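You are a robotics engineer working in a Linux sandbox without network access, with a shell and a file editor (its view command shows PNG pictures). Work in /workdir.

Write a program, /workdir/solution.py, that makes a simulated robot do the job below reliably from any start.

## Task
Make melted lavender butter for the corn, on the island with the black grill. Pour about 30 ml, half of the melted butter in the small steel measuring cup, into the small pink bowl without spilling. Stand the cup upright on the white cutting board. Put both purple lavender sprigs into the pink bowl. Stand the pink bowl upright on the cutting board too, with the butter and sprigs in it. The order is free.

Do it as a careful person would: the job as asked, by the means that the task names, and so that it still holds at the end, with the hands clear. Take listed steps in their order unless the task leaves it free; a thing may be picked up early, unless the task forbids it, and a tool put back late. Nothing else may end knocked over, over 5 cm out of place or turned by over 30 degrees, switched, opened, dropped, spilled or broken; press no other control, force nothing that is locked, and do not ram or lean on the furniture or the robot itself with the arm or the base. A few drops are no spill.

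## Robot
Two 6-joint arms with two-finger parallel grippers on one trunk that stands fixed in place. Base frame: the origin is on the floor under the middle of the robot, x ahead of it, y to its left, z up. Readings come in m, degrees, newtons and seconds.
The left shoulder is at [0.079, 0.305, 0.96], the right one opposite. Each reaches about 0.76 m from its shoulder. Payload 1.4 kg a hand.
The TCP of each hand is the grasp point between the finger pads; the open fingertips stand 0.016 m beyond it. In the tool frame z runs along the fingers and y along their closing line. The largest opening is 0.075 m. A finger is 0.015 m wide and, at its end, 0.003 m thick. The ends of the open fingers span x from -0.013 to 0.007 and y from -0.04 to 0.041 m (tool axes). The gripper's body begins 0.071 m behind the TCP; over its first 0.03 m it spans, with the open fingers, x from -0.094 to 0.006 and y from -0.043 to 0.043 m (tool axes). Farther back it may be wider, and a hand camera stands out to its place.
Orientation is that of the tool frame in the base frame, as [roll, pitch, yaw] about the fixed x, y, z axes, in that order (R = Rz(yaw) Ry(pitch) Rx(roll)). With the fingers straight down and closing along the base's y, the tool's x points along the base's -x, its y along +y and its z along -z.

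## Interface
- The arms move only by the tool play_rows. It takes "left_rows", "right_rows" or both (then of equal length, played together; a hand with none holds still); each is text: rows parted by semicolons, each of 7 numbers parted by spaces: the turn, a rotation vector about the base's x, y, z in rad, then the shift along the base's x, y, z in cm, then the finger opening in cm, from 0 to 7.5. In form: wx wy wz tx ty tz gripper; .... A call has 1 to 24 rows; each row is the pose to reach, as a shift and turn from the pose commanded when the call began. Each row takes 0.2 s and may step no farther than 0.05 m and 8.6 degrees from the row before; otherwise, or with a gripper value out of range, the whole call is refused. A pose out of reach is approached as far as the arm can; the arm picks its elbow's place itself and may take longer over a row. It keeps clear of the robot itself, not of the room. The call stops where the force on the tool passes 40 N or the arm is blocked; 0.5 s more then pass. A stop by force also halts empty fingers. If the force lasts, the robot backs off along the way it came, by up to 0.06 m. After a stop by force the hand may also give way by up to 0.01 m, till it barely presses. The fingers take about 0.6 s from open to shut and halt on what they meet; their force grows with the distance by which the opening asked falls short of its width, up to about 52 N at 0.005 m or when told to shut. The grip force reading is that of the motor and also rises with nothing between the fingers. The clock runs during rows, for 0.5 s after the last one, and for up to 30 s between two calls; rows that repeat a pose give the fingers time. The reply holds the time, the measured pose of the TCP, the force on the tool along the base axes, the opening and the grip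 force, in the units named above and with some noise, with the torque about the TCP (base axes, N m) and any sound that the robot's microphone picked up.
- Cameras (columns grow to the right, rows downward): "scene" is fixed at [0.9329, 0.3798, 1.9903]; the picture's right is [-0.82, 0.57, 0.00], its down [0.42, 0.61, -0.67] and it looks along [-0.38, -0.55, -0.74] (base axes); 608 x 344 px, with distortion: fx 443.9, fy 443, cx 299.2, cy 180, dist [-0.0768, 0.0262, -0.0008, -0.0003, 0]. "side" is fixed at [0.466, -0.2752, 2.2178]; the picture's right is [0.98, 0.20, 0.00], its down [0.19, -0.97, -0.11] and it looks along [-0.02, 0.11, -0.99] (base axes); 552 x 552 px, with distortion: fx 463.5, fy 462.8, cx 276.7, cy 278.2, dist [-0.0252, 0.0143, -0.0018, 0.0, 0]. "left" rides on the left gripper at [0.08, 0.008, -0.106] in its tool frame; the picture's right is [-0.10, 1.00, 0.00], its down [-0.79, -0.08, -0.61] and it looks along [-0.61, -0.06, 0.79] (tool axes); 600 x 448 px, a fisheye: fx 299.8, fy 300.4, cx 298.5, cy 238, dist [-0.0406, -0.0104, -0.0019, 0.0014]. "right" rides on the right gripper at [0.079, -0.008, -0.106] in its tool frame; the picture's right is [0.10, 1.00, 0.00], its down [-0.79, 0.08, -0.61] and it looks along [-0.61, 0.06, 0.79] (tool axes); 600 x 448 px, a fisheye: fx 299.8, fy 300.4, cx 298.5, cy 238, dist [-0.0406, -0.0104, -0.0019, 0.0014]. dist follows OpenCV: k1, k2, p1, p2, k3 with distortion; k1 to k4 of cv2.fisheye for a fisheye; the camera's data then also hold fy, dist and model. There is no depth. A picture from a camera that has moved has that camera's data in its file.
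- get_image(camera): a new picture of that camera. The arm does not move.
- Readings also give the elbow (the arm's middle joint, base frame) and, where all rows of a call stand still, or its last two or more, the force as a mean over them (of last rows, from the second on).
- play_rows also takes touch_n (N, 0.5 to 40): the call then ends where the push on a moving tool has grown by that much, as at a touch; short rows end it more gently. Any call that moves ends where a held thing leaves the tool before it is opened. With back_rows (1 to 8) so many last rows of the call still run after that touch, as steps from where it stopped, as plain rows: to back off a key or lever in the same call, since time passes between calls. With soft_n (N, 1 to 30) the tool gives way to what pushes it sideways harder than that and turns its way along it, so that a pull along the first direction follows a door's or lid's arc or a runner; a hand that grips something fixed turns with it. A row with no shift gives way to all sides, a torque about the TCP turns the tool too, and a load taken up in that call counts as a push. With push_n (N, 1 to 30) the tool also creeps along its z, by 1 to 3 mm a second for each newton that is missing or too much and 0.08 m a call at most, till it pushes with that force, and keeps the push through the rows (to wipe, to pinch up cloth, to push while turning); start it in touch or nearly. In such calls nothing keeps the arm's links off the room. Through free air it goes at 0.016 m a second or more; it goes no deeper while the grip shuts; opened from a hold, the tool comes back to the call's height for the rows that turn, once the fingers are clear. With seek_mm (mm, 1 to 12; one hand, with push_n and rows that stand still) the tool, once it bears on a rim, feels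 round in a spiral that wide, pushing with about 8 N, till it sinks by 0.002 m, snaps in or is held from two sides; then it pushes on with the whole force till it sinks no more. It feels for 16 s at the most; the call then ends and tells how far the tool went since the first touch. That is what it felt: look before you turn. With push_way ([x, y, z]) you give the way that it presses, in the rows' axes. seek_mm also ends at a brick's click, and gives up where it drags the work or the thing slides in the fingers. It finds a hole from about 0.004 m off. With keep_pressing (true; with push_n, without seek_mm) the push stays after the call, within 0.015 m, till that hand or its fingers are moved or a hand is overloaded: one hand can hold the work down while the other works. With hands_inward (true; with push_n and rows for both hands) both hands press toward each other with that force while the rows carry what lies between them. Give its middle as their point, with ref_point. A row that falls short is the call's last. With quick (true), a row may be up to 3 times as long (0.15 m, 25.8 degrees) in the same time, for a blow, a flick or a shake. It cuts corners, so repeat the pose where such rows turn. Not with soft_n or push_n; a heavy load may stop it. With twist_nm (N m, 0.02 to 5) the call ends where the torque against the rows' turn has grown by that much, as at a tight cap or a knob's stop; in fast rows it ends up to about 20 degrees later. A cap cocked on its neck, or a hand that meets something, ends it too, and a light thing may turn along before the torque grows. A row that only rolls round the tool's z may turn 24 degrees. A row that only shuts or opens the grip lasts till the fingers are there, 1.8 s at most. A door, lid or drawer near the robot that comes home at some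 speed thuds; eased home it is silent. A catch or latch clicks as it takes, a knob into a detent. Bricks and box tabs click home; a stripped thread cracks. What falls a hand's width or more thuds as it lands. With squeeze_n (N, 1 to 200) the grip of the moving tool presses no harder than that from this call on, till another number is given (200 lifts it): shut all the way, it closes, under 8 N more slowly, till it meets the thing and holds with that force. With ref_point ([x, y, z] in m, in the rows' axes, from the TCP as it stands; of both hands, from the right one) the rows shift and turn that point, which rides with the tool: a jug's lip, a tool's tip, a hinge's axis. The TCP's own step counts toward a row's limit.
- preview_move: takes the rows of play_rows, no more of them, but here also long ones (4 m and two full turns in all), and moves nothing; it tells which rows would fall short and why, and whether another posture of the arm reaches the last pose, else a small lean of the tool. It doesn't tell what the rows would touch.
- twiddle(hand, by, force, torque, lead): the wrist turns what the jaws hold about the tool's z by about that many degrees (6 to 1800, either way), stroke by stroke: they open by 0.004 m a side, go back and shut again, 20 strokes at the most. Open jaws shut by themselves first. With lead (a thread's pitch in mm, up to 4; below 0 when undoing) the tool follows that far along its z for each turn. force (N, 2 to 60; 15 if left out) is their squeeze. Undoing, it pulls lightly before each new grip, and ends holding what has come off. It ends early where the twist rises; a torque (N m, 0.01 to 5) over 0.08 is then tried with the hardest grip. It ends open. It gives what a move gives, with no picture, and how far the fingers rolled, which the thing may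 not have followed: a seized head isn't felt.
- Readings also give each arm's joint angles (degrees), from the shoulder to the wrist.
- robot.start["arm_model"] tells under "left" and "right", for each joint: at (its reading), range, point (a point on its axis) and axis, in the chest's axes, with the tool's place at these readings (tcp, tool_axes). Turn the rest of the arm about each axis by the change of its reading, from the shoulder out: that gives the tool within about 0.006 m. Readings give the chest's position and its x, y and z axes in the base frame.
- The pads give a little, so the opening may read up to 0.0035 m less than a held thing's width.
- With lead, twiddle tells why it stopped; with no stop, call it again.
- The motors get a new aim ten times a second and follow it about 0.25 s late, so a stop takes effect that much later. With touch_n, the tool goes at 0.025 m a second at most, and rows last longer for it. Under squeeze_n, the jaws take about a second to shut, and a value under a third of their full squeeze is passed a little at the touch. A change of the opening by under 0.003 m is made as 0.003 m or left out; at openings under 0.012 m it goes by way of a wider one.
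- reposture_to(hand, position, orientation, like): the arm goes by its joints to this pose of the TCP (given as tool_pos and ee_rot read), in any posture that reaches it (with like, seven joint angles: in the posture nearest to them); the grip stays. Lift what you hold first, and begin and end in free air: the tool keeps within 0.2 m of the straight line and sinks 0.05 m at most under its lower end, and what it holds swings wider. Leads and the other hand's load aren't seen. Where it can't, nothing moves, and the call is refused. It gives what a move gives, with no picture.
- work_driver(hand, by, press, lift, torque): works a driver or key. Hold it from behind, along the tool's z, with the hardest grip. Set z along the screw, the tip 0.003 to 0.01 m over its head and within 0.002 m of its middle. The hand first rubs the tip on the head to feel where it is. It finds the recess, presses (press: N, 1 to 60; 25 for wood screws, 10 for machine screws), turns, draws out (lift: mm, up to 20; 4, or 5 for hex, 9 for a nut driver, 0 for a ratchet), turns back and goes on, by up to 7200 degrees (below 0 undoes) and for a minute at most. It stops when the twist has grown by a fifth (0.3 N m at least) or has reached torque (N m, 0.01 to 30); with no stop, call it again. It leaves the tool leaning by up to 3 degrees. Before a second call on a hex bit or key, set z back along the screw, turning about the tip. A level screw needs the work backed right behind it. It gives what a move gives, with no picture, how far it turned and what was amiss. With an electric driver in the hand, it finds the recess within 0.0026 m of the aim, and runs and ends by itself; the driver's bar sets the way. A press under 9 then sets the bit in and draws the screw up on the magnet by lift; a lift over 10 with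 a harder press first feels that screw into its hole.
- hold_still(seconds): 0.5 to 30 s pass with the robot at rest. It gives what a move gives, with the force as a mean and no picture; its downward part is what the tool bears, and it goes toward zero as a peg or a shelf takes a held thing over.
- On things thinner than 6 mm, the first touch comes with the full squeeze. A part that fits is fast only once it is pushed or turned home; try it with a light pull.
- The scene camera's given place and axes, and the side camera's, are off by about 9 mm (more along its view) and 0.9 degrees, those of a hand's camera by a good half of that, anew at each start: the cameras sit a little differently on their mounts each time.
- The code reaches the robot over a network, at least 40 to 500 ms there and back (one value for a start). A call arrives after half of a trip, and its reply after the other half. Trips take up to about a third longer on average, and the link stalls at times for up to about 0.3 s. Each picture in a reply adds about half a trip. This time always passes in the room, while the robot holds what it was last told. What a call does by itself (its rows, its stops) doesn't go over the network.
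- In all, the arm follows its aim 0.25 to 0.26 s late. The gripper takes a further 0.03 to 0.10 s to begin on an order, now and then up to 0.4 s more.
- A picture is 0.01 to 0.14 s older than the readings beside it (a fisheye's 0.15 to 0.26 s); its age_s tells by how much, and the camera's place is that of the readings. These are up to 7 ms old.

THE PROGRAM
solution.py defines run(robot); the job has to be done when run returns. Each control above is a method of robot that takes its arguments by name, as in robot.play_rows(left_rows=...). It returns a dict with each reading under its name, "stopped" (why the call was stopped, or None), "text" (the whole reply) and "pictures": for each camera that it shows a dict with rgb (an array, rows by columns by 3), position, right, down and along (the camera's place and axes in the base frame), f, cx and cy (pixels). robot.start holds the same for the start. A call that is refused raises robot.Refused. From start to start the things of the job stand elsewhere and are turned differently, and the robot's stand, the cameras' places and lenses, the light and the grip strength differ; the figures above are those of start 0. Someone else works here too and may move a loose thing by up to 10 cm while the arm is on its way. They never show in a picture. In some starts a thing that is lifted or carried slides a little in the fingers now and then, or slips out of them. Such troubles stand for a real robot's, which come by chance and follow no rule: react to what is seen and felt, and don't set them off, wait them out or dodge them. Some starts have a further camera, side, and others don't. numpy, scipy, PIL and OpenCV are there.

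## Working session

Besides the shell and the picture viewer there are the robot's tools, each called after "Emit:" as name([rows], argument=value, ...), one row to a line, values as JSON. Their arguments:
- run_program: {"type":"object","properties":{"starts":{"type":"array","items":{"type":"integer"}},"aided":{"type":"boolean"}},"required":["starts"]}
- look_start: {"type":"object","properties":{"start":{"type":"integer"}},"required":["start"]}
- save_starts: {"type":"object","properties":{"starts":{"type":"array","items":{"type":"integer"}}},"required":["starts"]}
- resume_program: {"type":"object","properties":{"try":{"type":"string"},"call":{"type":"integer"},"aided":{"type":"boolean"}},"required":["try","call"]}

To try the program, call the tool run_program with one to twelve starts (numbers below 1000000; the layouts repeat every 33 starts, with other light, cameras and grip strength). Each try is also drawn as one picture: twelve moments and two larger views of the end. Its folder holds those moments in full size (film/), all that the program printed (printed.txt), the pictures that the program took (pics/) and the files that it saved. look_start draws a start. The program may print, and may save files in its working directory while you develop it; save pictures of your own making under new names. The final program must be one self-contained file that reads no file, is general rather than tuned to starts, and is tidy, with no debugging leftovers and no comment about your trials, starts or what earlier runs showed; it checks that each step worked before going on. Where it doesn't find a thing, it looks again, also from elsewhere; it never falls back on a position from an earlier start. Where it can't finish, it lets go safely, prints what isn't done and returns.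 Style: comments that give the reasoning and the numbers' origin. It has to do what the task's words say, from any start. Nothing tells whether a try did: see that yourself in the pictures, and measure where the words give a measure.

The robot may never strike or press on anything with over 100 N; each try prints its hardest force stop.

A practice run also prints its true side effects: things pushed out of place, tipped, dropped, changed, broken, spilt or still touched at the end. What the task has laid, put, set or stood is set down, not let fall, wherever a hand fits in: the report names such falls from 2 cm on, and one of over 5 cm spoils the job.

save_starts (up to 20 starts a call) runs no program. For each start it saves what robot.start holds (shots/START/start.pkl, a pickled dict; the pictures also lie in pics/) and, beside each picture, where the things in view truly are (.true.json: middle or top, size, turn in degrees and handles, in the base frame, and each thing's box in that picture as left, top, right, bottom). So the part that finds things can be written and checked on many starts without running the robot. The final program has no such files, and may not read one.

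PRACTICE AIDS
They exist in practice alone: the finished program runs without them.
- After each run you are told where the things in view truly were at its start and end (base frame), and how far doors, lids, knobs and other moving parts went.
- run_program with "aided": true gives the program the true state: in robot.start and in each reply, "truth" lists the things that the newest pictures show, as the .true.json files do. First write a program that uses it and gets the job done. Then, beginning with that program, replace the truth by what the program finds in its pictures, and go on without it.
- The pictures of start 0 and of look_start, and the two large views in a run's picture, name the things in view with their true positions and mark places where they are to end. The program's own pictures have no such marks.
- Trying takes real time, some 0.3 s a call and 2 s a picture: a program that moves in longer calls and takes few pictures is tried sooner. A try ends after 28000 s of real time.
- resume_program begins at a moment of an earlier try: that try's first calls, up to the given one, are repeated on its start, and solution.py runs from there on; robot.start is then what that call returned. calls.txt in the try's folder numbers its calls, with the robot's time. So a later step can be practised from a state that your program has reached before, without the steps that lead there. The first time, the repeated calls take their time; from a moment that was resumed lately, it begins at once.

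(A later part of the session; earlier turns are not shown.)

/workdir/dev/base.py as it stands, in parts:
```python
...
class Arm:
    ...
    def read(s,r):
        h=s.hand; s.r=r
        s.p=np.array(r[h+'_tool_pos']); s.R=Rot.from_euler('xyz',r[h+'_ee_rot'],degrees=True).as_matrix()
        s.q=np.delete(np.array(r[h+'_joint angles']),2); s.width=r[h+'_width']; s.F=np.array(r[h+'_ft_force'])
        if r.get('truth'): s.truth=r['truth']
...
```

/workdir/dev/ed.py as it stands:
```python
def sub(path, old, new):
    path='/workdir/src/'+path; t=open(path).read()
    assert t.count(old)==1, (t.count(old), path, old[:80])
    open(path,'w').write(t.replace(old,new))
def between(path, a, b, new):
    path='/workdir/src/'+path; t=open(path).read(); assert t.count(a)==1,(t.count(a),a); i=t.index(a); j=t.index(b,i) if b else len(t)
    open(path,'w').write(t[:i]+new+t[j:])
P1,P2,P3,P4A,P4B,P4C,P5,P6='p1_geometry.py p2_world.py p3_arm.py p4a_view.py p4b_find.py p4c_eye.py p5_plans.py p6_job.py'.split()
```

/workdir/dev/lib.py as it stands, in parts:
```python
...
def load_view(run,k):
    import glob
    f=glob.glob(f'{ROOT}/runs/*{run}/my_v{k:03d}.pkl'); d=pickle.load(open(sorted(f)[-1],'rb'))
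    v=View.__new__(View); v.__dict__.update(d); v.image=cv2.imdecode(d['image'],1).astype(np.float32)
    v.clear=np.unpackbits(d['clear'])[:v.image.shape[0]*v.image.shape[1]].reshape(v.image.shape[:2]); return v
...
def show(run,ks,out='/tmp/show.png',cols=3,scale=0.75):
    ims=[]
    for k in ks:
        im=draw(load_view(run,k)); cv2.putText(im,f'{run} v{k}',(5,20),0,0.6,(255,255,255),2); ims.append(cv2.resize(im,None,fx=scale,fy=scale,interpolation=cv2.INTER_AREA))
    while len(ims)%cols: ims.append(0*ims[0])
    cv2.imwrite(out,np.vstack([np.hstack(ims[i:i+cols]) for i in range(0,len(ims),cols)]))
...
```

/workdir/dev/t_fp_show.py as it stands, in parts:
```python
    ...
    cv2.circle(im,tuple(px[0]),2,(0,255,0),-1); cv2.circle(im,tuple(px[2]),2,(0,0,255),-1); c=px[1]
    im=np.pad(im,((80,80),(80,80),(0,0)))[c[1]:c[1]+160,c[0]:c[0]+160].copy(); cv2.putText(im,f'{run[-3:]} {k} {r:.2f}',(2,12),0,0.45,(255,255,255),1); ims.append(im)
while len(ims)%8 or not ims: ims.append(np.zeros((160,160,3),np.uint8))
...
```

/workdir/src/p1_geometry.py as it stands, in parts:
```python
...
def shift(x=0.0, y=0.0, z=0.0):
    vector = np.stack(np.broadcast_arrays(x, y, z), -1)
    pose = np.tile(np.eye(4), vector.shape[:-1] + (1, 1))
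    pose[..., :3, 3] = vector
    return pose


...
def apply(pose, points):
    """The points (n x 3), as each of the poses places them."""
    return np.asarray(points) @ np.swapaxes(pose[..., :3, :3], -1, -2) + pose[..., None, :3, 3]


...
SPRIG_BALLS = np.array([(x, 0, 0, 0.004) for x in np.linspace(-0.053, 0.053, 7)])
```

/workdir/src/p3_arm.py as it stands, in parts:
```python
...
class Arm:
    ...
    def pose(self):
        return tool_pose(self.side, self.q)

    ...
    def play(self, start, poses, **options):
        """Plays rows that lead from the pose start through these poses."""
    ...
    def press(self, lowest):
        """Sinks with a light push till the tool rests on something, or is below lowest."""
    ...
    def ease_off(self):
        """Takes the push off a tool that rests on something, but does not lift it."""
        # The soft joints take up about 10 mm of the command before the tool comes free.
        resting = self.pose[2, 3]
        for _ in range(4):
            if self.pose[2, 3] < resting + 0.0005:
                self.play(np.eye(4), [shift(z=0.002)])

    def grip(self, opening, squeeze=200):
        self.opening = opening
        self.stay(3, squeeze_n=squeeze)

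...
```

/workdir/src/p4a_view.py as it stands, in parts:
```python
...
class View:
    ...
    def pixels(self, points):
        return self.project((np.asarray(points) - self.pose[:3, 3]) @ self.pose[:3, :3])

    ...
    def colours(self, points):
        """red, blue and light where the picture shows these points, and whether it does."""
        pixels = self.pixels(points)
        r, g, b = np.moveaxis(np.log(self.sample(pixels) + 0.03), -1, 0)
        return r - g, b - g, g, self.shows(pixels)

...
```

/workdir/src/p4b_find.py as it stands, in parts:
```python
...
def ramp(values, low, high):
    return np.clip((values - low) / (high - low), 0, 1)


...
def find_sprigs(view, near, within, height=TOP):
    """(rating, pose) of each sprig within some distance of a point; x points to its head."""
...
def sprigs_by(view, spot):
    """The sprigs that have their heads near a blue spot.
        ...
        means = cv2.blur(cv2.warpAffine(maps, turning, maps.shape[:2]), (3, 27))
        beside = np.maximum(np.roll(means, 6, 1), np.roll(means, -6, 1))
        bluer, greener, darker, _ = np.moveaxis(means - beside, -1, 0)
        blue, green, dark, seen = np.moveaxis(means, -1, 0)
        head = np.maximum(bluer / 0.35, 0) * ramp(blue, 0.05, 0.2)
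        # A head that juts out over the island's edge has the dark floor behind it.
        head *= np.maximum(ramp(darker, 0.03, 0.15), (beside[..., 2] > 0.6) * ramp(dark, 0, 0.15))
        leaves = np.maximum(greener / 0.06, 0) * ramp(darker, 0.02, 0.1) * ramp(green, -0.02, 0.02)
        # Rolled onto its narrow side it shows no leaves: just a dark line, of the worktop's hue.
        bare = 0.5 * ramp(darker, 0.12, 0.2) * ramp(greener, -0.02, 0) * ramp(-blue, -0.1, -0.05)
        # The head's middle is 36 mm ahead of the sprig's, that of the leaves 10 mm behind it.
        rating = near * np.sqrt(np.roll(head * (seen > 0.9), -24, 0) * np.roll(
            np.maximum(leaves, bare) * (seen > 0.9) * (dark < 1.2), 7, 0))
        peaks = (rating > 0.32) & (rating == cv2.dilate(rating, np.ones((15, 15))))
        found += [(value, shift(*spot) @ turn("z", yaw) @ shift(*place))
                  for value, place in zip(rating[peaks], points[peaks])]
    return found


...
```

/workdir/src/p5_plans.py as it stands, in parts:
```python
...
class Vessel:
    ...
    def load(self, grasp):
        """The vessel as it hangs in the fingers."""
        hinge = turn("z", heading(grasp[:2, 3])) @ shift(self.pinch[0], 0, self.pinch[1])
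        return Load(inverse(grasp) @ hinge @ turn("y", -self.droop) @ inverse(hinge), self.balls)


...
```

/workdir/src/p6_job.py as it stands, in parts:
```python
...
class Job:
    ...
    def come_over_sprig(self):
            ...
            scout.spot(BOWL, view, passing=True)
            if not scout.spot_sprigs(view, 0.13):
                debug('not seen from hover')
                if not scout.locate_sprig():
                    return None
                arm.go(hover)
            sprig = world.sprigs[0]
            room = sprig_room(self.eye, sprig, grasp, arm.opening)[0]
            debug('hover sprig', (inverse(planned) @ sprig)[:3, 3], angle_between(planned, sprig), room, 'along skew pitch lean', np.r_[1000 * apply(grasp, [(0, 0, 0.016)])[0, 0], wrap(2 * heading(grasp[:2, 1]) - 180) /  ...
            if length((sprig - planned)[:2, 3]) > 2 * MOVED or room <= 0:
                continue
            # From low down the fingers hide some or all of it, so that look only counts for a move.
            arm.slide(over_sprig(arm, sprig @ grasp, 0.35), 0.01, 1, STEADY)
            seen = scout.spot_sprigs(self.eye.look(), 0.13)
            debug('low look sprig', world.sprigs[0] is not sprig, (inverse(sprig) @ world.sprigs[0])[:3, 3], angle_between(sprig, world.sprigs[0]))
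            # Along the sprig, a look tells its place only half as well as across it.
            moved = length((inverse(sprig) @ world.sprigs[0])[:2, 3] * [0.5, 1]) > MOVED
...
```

View /tmp/show.png

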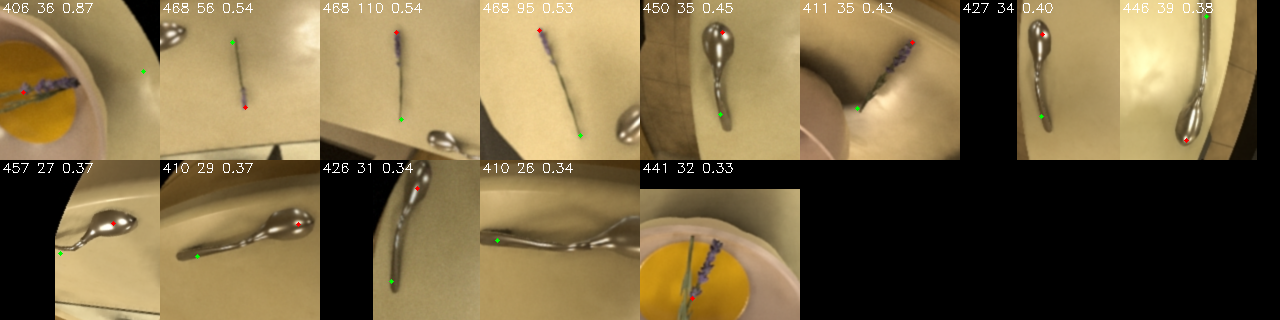

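```bash
cd /workdir; cat > /tmp/t2.py <<'EOF'
import sys
sys.path.insert(0,'/workdir/dev')
from lib import *
d=[pickle.load(open(f'/tmp/fp{p}.pkl','rb')) for p in (0,1)]; o=d[0][1]+d[1][1]
new=sorted([a for a in o if a[4]==0],key=lambda a:-a[2])
for k in (37,38,39,40,65,66,69):
    v=load_view('087_start468',k); f=max(sprigs_by(v,np.array([0.424,0.647,0.924])),key=lambda a:a[0]); new.append(('087_start468',k,f[0],f[1],0))
for run,k,r,p,_ in new:
    v=load_view(run,k); txt=''
    for x0 in (0.036,-0.0105):
        pts=np.array([(x0+x,y+s,0) for s in (0,-0.0045,0.0045,-0.009,0.009) for y in (-0.0015,0,0.0015) for x in np.arange(-0.0195,0.0201,0.0015)])
        R,b,l,seen=v.colours(apply(p,pts)); m=np.stack([b,-R,-l],-1).reshape(5,-1,3).mean(1)
        txt+=' | blue %.2f green %.3f dark %.2f darker4 %.2f darker9 %.2f side9 %.2f greener %.3f'%(m[0,0],m[0,1],m[0,2],m[0,2]-m[1:3,2].max(),m[0,2]-m[3:,2].max(),m[3:,2].max(),m[0,1]-m[3:,1].max())
    print(run[-3:],k,round(float(r),2),txt)
EOF
python3 /tmp/t2.py
```

```text
406 36 0.87  | blue 0.23 green -0.081 dark 0.74 darker4 -0.05 darker9 0.18 side9 0.55 greener 0.058 | blue 0.04 green -0.050 dark 0.57 darker4 0.11 darker9 0.16 side9 0.40 greener 0.009
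468 56 0.54  | blue 0.23 green -0.019 dark 0.38 darker4 0.26 darker9 0.35 side9 0.02 greener -0.025 | blue -0.04 green 0.007 dark 0.32 darker4 0.14 darker9 0.23 side9 0.09 greener 0.004
468 110 0.54  | blue 0.23 green -0.019 dark 0.49 darker4 0.19 darker9 0.42 side9 0.07 greener -0.024 | blue -0.05 green 0.008 dark 0.22 darker4 0.14 darker9 0.24 side9 -0.02 greener 0.006
468 95 0.53  | blue 0.23 green -0.018 dark 0.40 darker4 0.07 darker9 0.31 side9 0.08 greener -0.025 | blue -0.05 green 0.015 dark 0.29 darker4 0.14 darker9 0.23 side9 0.06 greener 0.010
450 35 0.45  | blue 0.18 green 0.027 dark 0.22 darker4 -0.29 darker9 -0.42 side9 0.64 greener 0.056 | blue 0.06 green -0.006 dark 0.43 darker4 0.01 darker9 0.28 side9 0.15 greener -0.003
411 35 0.43  | blue 0.24 green -0.027 dark 0.96 darker4 0.32 darker9 0.56 side9 0.41 greener -0.025 | blue -0.10 green 0.016 dark 0.91 darker4 0.25 darker9 0.32 side9 0.58 greener -0.007
427 34 0.4  | blue 0.16 green 0.024 dark 0.16 darker4 -0.27 darker9 -0.45 side9 0.61 greener 0.043 | blue 0.03 green -0.013 dark 0.43 darker4 0.03 darker9 0.20 side9 0.22 greener -0.003
446 39 0.38  | blue 0.17 green 0.034 dark 0.16 darker4 -0.56 darker9 -0.51 side9 0.67 greener 0.048 | blue 0.05 green 0.001 dark 0.35 darker4 0.04 darker9 0.31 side9 0.05 greener -0.005
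457 27 0.37  | blue 0.19 green 0.044 dark 0.09 darker4 -0.45 darker9 -0.52 side9 0.61 greener 0.075 | blue 0.04 green -0.006 dark 0.31 darker4 -0.05 darker9 0.24 side9 0.07 greener -0.005
410 29 0.37  | blue 0.18 green 0.029 dark 0.21 darker4 -0.44 darker9 -0.40 side9 0.61 greener 0.050 | blue 0.06 green -0.001 dark 0.45 darker4 -0.00 darker9 0.27 side9 0.18 greener -0.004
426 31 0.34  | blue 0.13 green 0.024 dark 0.23 darker4 -0.28 darker9 -0.39 side9 0.62 greener 0.048 | blue 0.02 green -0.016 dark 0.50 darker4 -0.02 darker9 0.20 side9 0.30 greener -0.002
410 26 0.34  | blue 0.13 green 0.010 dark 0.34 darker4 -0.23 darker9 -0.31 side9 0.65 greener 0.034 | blue 0.03 green -0.008 dark 0.49 darker4 -0.02 darker9 0.25 side9 0.24 greener -0.002
441 32 0.33  | blue 0.18 green -0.089 dark 0.78 darker4 0.21 darker9 0.35 side9 0.43 greener -0.008 | blue 0.07 green -0.059 dark 0.68 darker4 0.06 darker9 0.14 side9 0.54 greener 0.012
468 37 0.53  | blue 0.20 green -0.032 dark 0.56 darker4 0.26 darker9 0.39 side9 0.17 greener -0.029 | blue -0.06 green -0.011 dark 0.46 darker4 0.09 darker9 0.24 side9 0.23 greener -0.001
468 38 0.53  | blue 0.21 green -0.021 dark 0.49 darker4 0.30 darker9 0.46 side9 0.03 greener -0.025 | blue -0.02 green 0.013 dark 0.24 darker4 0.21 darker9 0.27 side9 -0.03 greener 0.005
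468 39 0.33  | blue 0.15 green -0.012 dark 0.32 darker4 0.23 darker9 0.34 side9 -0.02 greener -0.018 | blue -0.03 green 0.005 dark 0.19 darker4 0.16 darker9 0.24 side9 -0.05 greener 0.002
468 40 0.39  | blue 0.17 green -0.024 dark 0.44 darker4 0.11 darker9 0.35 side9 0.09 greener -0.030 | blue -0.05 green 0.011 dark 0.32 darker4 0.07 darker9 0.27 side9 0.05 greener 0.007
468 65 0.4  | blue 0.20 green -0.025 dark 0.57 darker4 0.27 darker9 0.39 side9 0.18 greener -0.033 | blue -0.04 green -0.004 dark 0.44 darker4 0.18 darker9 0.27 side9 0.17 greener -0.003
468 66 0.44  | blue 0.19 green -0.010 dark 0.30 darker4 0.22 darker9 0.33 side9 -0.03 greener -0.021 | blue -0.03 green 0.012 dark 0.20 darker4 0.16 darker9 0.23 side9 -0.04 greener 0.006
468 69 0.36  | blue 0.16 green -0.018 dark 0.33 darker4 0.21 darker9 0.35 side9 -0.02 greener -0.028 | blue -0.04 green 0.009 dark 0.26 darker4 0.19 darker9 0.28 side9 -0.02 greener 0.005
```

```bash
cd /workdir; python3 - <<'EOF'
import sys
sys.path.insert(0,'/workdir/dev')
from ed import *
sub(P4B,'''        # Rolled onto its narrow side it shows no leaves: just a dark line, of the worktop's hue.
        bare = 0.5 * ramp(darker, 0.12, 0.2) * ramp(greener, -0.02, 0) * ramp(-blue, -0.1, -0.05)
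        # The head's middle is 36 mm ahead of the sprig's, that of the leaves 10 mm behind it.
        rating = near * np.sqrt(np.roll(head * (seen > 0.9), -24, 0) * np.roll(
            np.maximum(leaves, bare) * (seen > 0.9) * (dark < 1.2), 7, 0))
''','''        # Rolled onto its narrow side it shows no leaves. But unlike a spoon it is then dark from
        # the stem up to the head, and the stem is hardly bluer than the worktop.
        bare = (ramp(np.minimum(darker, np.roll(darker, -31, 0)), 0.12, 0.2)
                * ramp(greener, -0.02, 0) * ramp(-blue, -0.07, -0.02))
        stem = np.maximum(leaves, 0.6 * bare) * (dark < 1.2)
        # The head's middle is 36 mm ahead of the sprig's, that of the leaves 10 mm behind it.
        rating = near * np.sqrt(np.roll(head * (seen > 0.9), -24, 0)
                                * np.roll(stem * (seen > 0.9), 7, 0))
''')
import glob,re
rows=[]
for f in sorted(glob.glob('/workdir/runs/08*/log.txt')):
    L=open(f).read().splitlines()
    for i,l in enumerate(L):
        if '] rest' in l:
            t=lambda s:int(s[1:].split('s')[0])
            z0=float(l.split('] ')[1].split()[1]); z1=float(L[i+1].split('] ')[1].split()[1]); w=float(L[i+2].split()[-1])
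            h=[x for x in L[:i] if 'hover sprig' in x][-1].split('lean')[1]
            pz=[x for x in L[:i] if 'pressed' in x][-1].split()[-1].strip(']')
            rows.append((round(1000*(z1-z0),1),t(L[i+1])-t(l),w,f.split('/')[3][-3:],h,pz))
for r in sorted(rows): print(r)
EOF
python3 dev/t_edge.py | cut -c1-50
```

```text
(-0.4, 4, 0.0061, '455', ' [ 6.  0. 30. -0.] None', '0.0045')
(-0.2, 3, 0.0, '461', ' [-5.  0. 40. -0.] None', '0.0085')
(-0.2, 3, 0.005, '457', ' [-5.  0. 40. -0.] None', '-0.0002')
(-0.1, 3, 0.0024, '468', ' [  7.  30. -20.  -0.] None', '0.0011')
(-0.1, 4, 0.0053, '456', ' [ 6.  0. 30. -0.] None', '0.0043')
(0.1, 3, 0.0067, '462', ' [ 5.  0. 40. -0.] None', '0.0146')
(0.1, 4, 0.0065, '454', ' [ 5.  0. 40. -0.] None', '0.0023')
(0.2, 4, 0.0031, '464', ' [-7.  0. 40. -0.] None', '0.0044')
(0.3, 3, 0.0057, '458', ' [-7.  0. 20. -0.] None', '0.0003')
(0.3, 3, 0.0061, '459', ' [-6.  0. 30. -0.] None', '0.0023')
(0.3, 3, 0.0064, '458', ' [ 6.  0. 30. -0.] None', '0.0012')
(0.4, 3, 0.0053, '459', ' [-7.  0. 20. -0.] None', '0.0024')
(0.4, 4, 0.0047, '454', ' [ 7.  0. 20. -0.] None', '0.0017')
(0.4, 4, 0.006, '460', ' [-6.  0. 30. -0.] None', '0.0015')
(0.4, 5, 0.0061, '453', ' [ 6.  0. 30. -0.] None', '0.0015')
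(0.5, 1, 0.0061, '462', ' [ -8.   0. -20.  -0.] None', '-0.0001')
(0.5, 2, 0.0054, '464', ' [ 5.  0. 40. -0.] None', '0.0057')
(0.5, 3, 0.0055, '461', ' [-7.  0. 10.  8.] None', '0.0047')
(0.5, 3, 0.0067, '463', ' [ 7.  0. 10. -0.] None', '0.0039')
(0.5, 4, 0.0055, '460', ' [ 7.  0. 20. -0.] None', '0.0003')
(0.5, 4, 0.0059, '472', ' [  5.  15. -20.   8.] None', '0.0081')
(0.6, 1, 0.0058, '457', ' [ 17. -30. -20.  -0.] None', '')
(0.6, 2, 0.0062, '463', ' [ -5.  30. -10.   4.] None', '0.0058')
(0.6, 3, 0.0061, '464', ' [ 7.  0. 20. -0.] None', '0.0037')
(0.6, 4, 0.0059, '472', ' [ 6.  0. 30. -0.] None', '')
(0.7, 1, 0.0059, '452', ' [-7.  0. 20. -0.] None', '0.0006')
(0.8, 2, 0.0008, '472', ' [ 7.  0. 40. -8.] None', '0.0079')
(0.8, 2, 0.0059, '455', ' [ 7.  0. 40. -4.] None', '0.0059')
(0.8, 3, 0.0053, '452', ' [-7.  0. 20. -0.] None', '0.0008')
(0.9, 2, 0.0053, '456', ' [17.  0. 40. -0.] None', '0.0047')
(0.9, 5, 0.0065, '453', ' [ 7.  0. 20. -0.] None', '')
(1.0, 4, 0.006, '461', ' [ 7.  0. 40. -4.] None', '0.0044')
(3.1, 2, 0.0, '468', ' [-5.  0. 40. -0.] None', '0.0031')
(3.5, 4, 0.0059, '468', ' [-5.  0. 40. -0.] None', '0.0024')
30 dist 0.25 spot 0.698 blue 0.16 rating 0.77 head
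31 dist 0.23 spot 0.723 blue 0.18 rating 0.66 head
37 dist 0.26 spot 0.159 blue 0.34 rating 0.58 head
38 dist 0.24 spot 0.155 blue 0.27 rating 0.57 head
39 dist 0.38 spot 0.153 blue 0.22 rating 0.35 head
40 dist 0.37 spot 0.215 blue 0.29 rating 0.42 head
65 dist 0.27 spot 0.164 blue 0.21 rating 0.43 head
66 dist 0.34 spot 0.153 blue 0.22 rating 0.48 head
67 dist 0.31 spot 0.163 blue 0.28 rating None head
68 dist 0.43 spot 0.153 blue 0.25 rating None head
69 dist 0.36 spot 0.169 blue 0.25 rating 0.38 head
70 dist 0.45 spot 0.137 blue 0.30 rating None head
```

```bash
cd /workdir; python3 - <<'EOF'
import sys
sys.path.insert(0,'/workdir/dev')
from ed import *
sub(P3,'''                self.play(np.eye(4), [shift(z=0.002)])
''','''                self.play(np.eye(4), [shift(z=0.002)])
        # A joint that stuck may come free with a jump.
        if self.pose[2, 3] > resting + 0.0015:
            self.press(resting - 0.01)
''')
EOF
cat > /tmp/t3.py <<'EOF'
import sys
sys.path.insert(0,'/workdir/dev')
from lib import *
d=[pickle.load(open(f'/tmp/fp{p}.pkl','rb')) for p in (0,1)]; o=d[0][1]+d[1][1]
for run,k,r,p,was in sorted(o,key=lambda a:-a[2]):
    v=load_view(run,k); print(run[-3:],k,round(r,2),'old',round(was,2),'now',[round(float(a),2) for a,q in find_sprigs(v,p[:3,3],0.04)],p[:2,3]-v.board[:2])
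EOF
python3 /tmp/t3.py; python3 dev/build.py; grep -n "def sprigs_by" -A8 src/p4b_find.py
```

```text
413 28 0.97 old 0.97 now [0.99] [-0.3227  0.2676]
461 30 0.89 old 0.89 now [0.87] [-0.3112  0.3308]
406 36 0.87 old 0 now [0.78] [-0.2575  0.1741]
462 28 0.86 old 0.86 now [0.86] [-0.3742  0.2954]
406 31 0.8 old 0.8 now [0.8] [-0.3905  0.296 ]
411 36 0.76 old 0.76 now [0.74] [-0.3652  0.2515]
468 56 0.54 old 0 now [0.61] [-0.3251  0.1571]
468 110 0.54 old 0 now [0.59] [-0.3325  0.158 ]
468 95 0.53 old 0 now [0.59] [-0.3295  0.158 ]
412 45 0.51 old 0.45 now [0.56] [-0.29   0.299]
456 39 0.5 old 0.49 now [0.55] [-0.2545  0.2462]
450 35 0.45 old 0 now [] [-0.3908  0.0875]
411 35 0.43 old 0 now [0.46] [-0.3686  0.2501]
423 23 0.41 old 0.41 now [0.48, 0.4] [-0.3876  0.096 ]
427 34 0.4 old 0 now [] [-0.3915  0.0743]
446 39 0.38 old 0 now [] [-0.3925  0.0818]
457 27 0.37 old 0 now [] [-0.3874  0.076 ]
410 29 0.37 old 0 now [] [-0.3882  0.0794]
426 31 0.34 old 0 now [] [-0.3907  0.0697]
405 32 0.34 old 0.34 now [0.33] [-0.3757  0.0685]
410 26 0.34 old 0 now [] [-0.389   0.0744]
441 32 0.33 old 0 now [1.12] [-0.2659  0.2375]
237:def sprigs_by(view, spot):
238-    """The sprigs that have their heads near a blue spot.
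239-
240-    The head is bluer (by 0.4) and the leafy middle less red (by 0.08) than what lies on both
241-    sides of them, and both are darker. A clear picture rates about 0.8.
242-    """
243-    points, found = cells((0, 0), 0.11, 0.0015, 0), []
244-    red, blue, light, seen = view.colours(points + spot)
245-    maps = np.dstack([blue, -red, -light, seen]).astype(np.float32)
```

```bash
cd /workdir; cat > /tmp/t4.py <<'EOF'
import sys
sys.path.insert(0,'/workdir/dev')
from lib import *
d=[pickle.load(open(f'/tmp/fp{p}.pkl','rb')) for p in (0,1)]; o=d[0][1]+d[1][1]; ims=[]
for run,k,r,p,was in o:
    if (run[-3:],k) in (('423',23),('405',32),('412',45),('456',39)):
        v=load_view(run,k); im=np.ascontiguousarray(v.image[...,::-1].astype(np.uint8))
        for a,q in find_sprigs(v,p[:3,3],0.04):
            px=v.pixels(apply(q,SPRIG_BALLS[[0,3,6],:3])).round().astype(int)
            cv2.circle(im,tuple(px[0]),2,(0,255,0),-1); cv2.circle(im,tuple(px[2]),2,(0,0,255),-1); c=px[1]
        im=np.pad(im,((120,120),(120,120),(0,0)))[c[1]:c[1]+240,c[0]:c[0]+240].copy(); cv2.putText(im,f'{run[-3:]} {k} {r:.2f}',(2,12),0,0.45,(255,255,255),1); ims.append(im)
cv2.imwrite('/tmp/show.png',np.hstack(ims))
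EOF
python3 /tmp/t4.py
```

```text
(no output)
```

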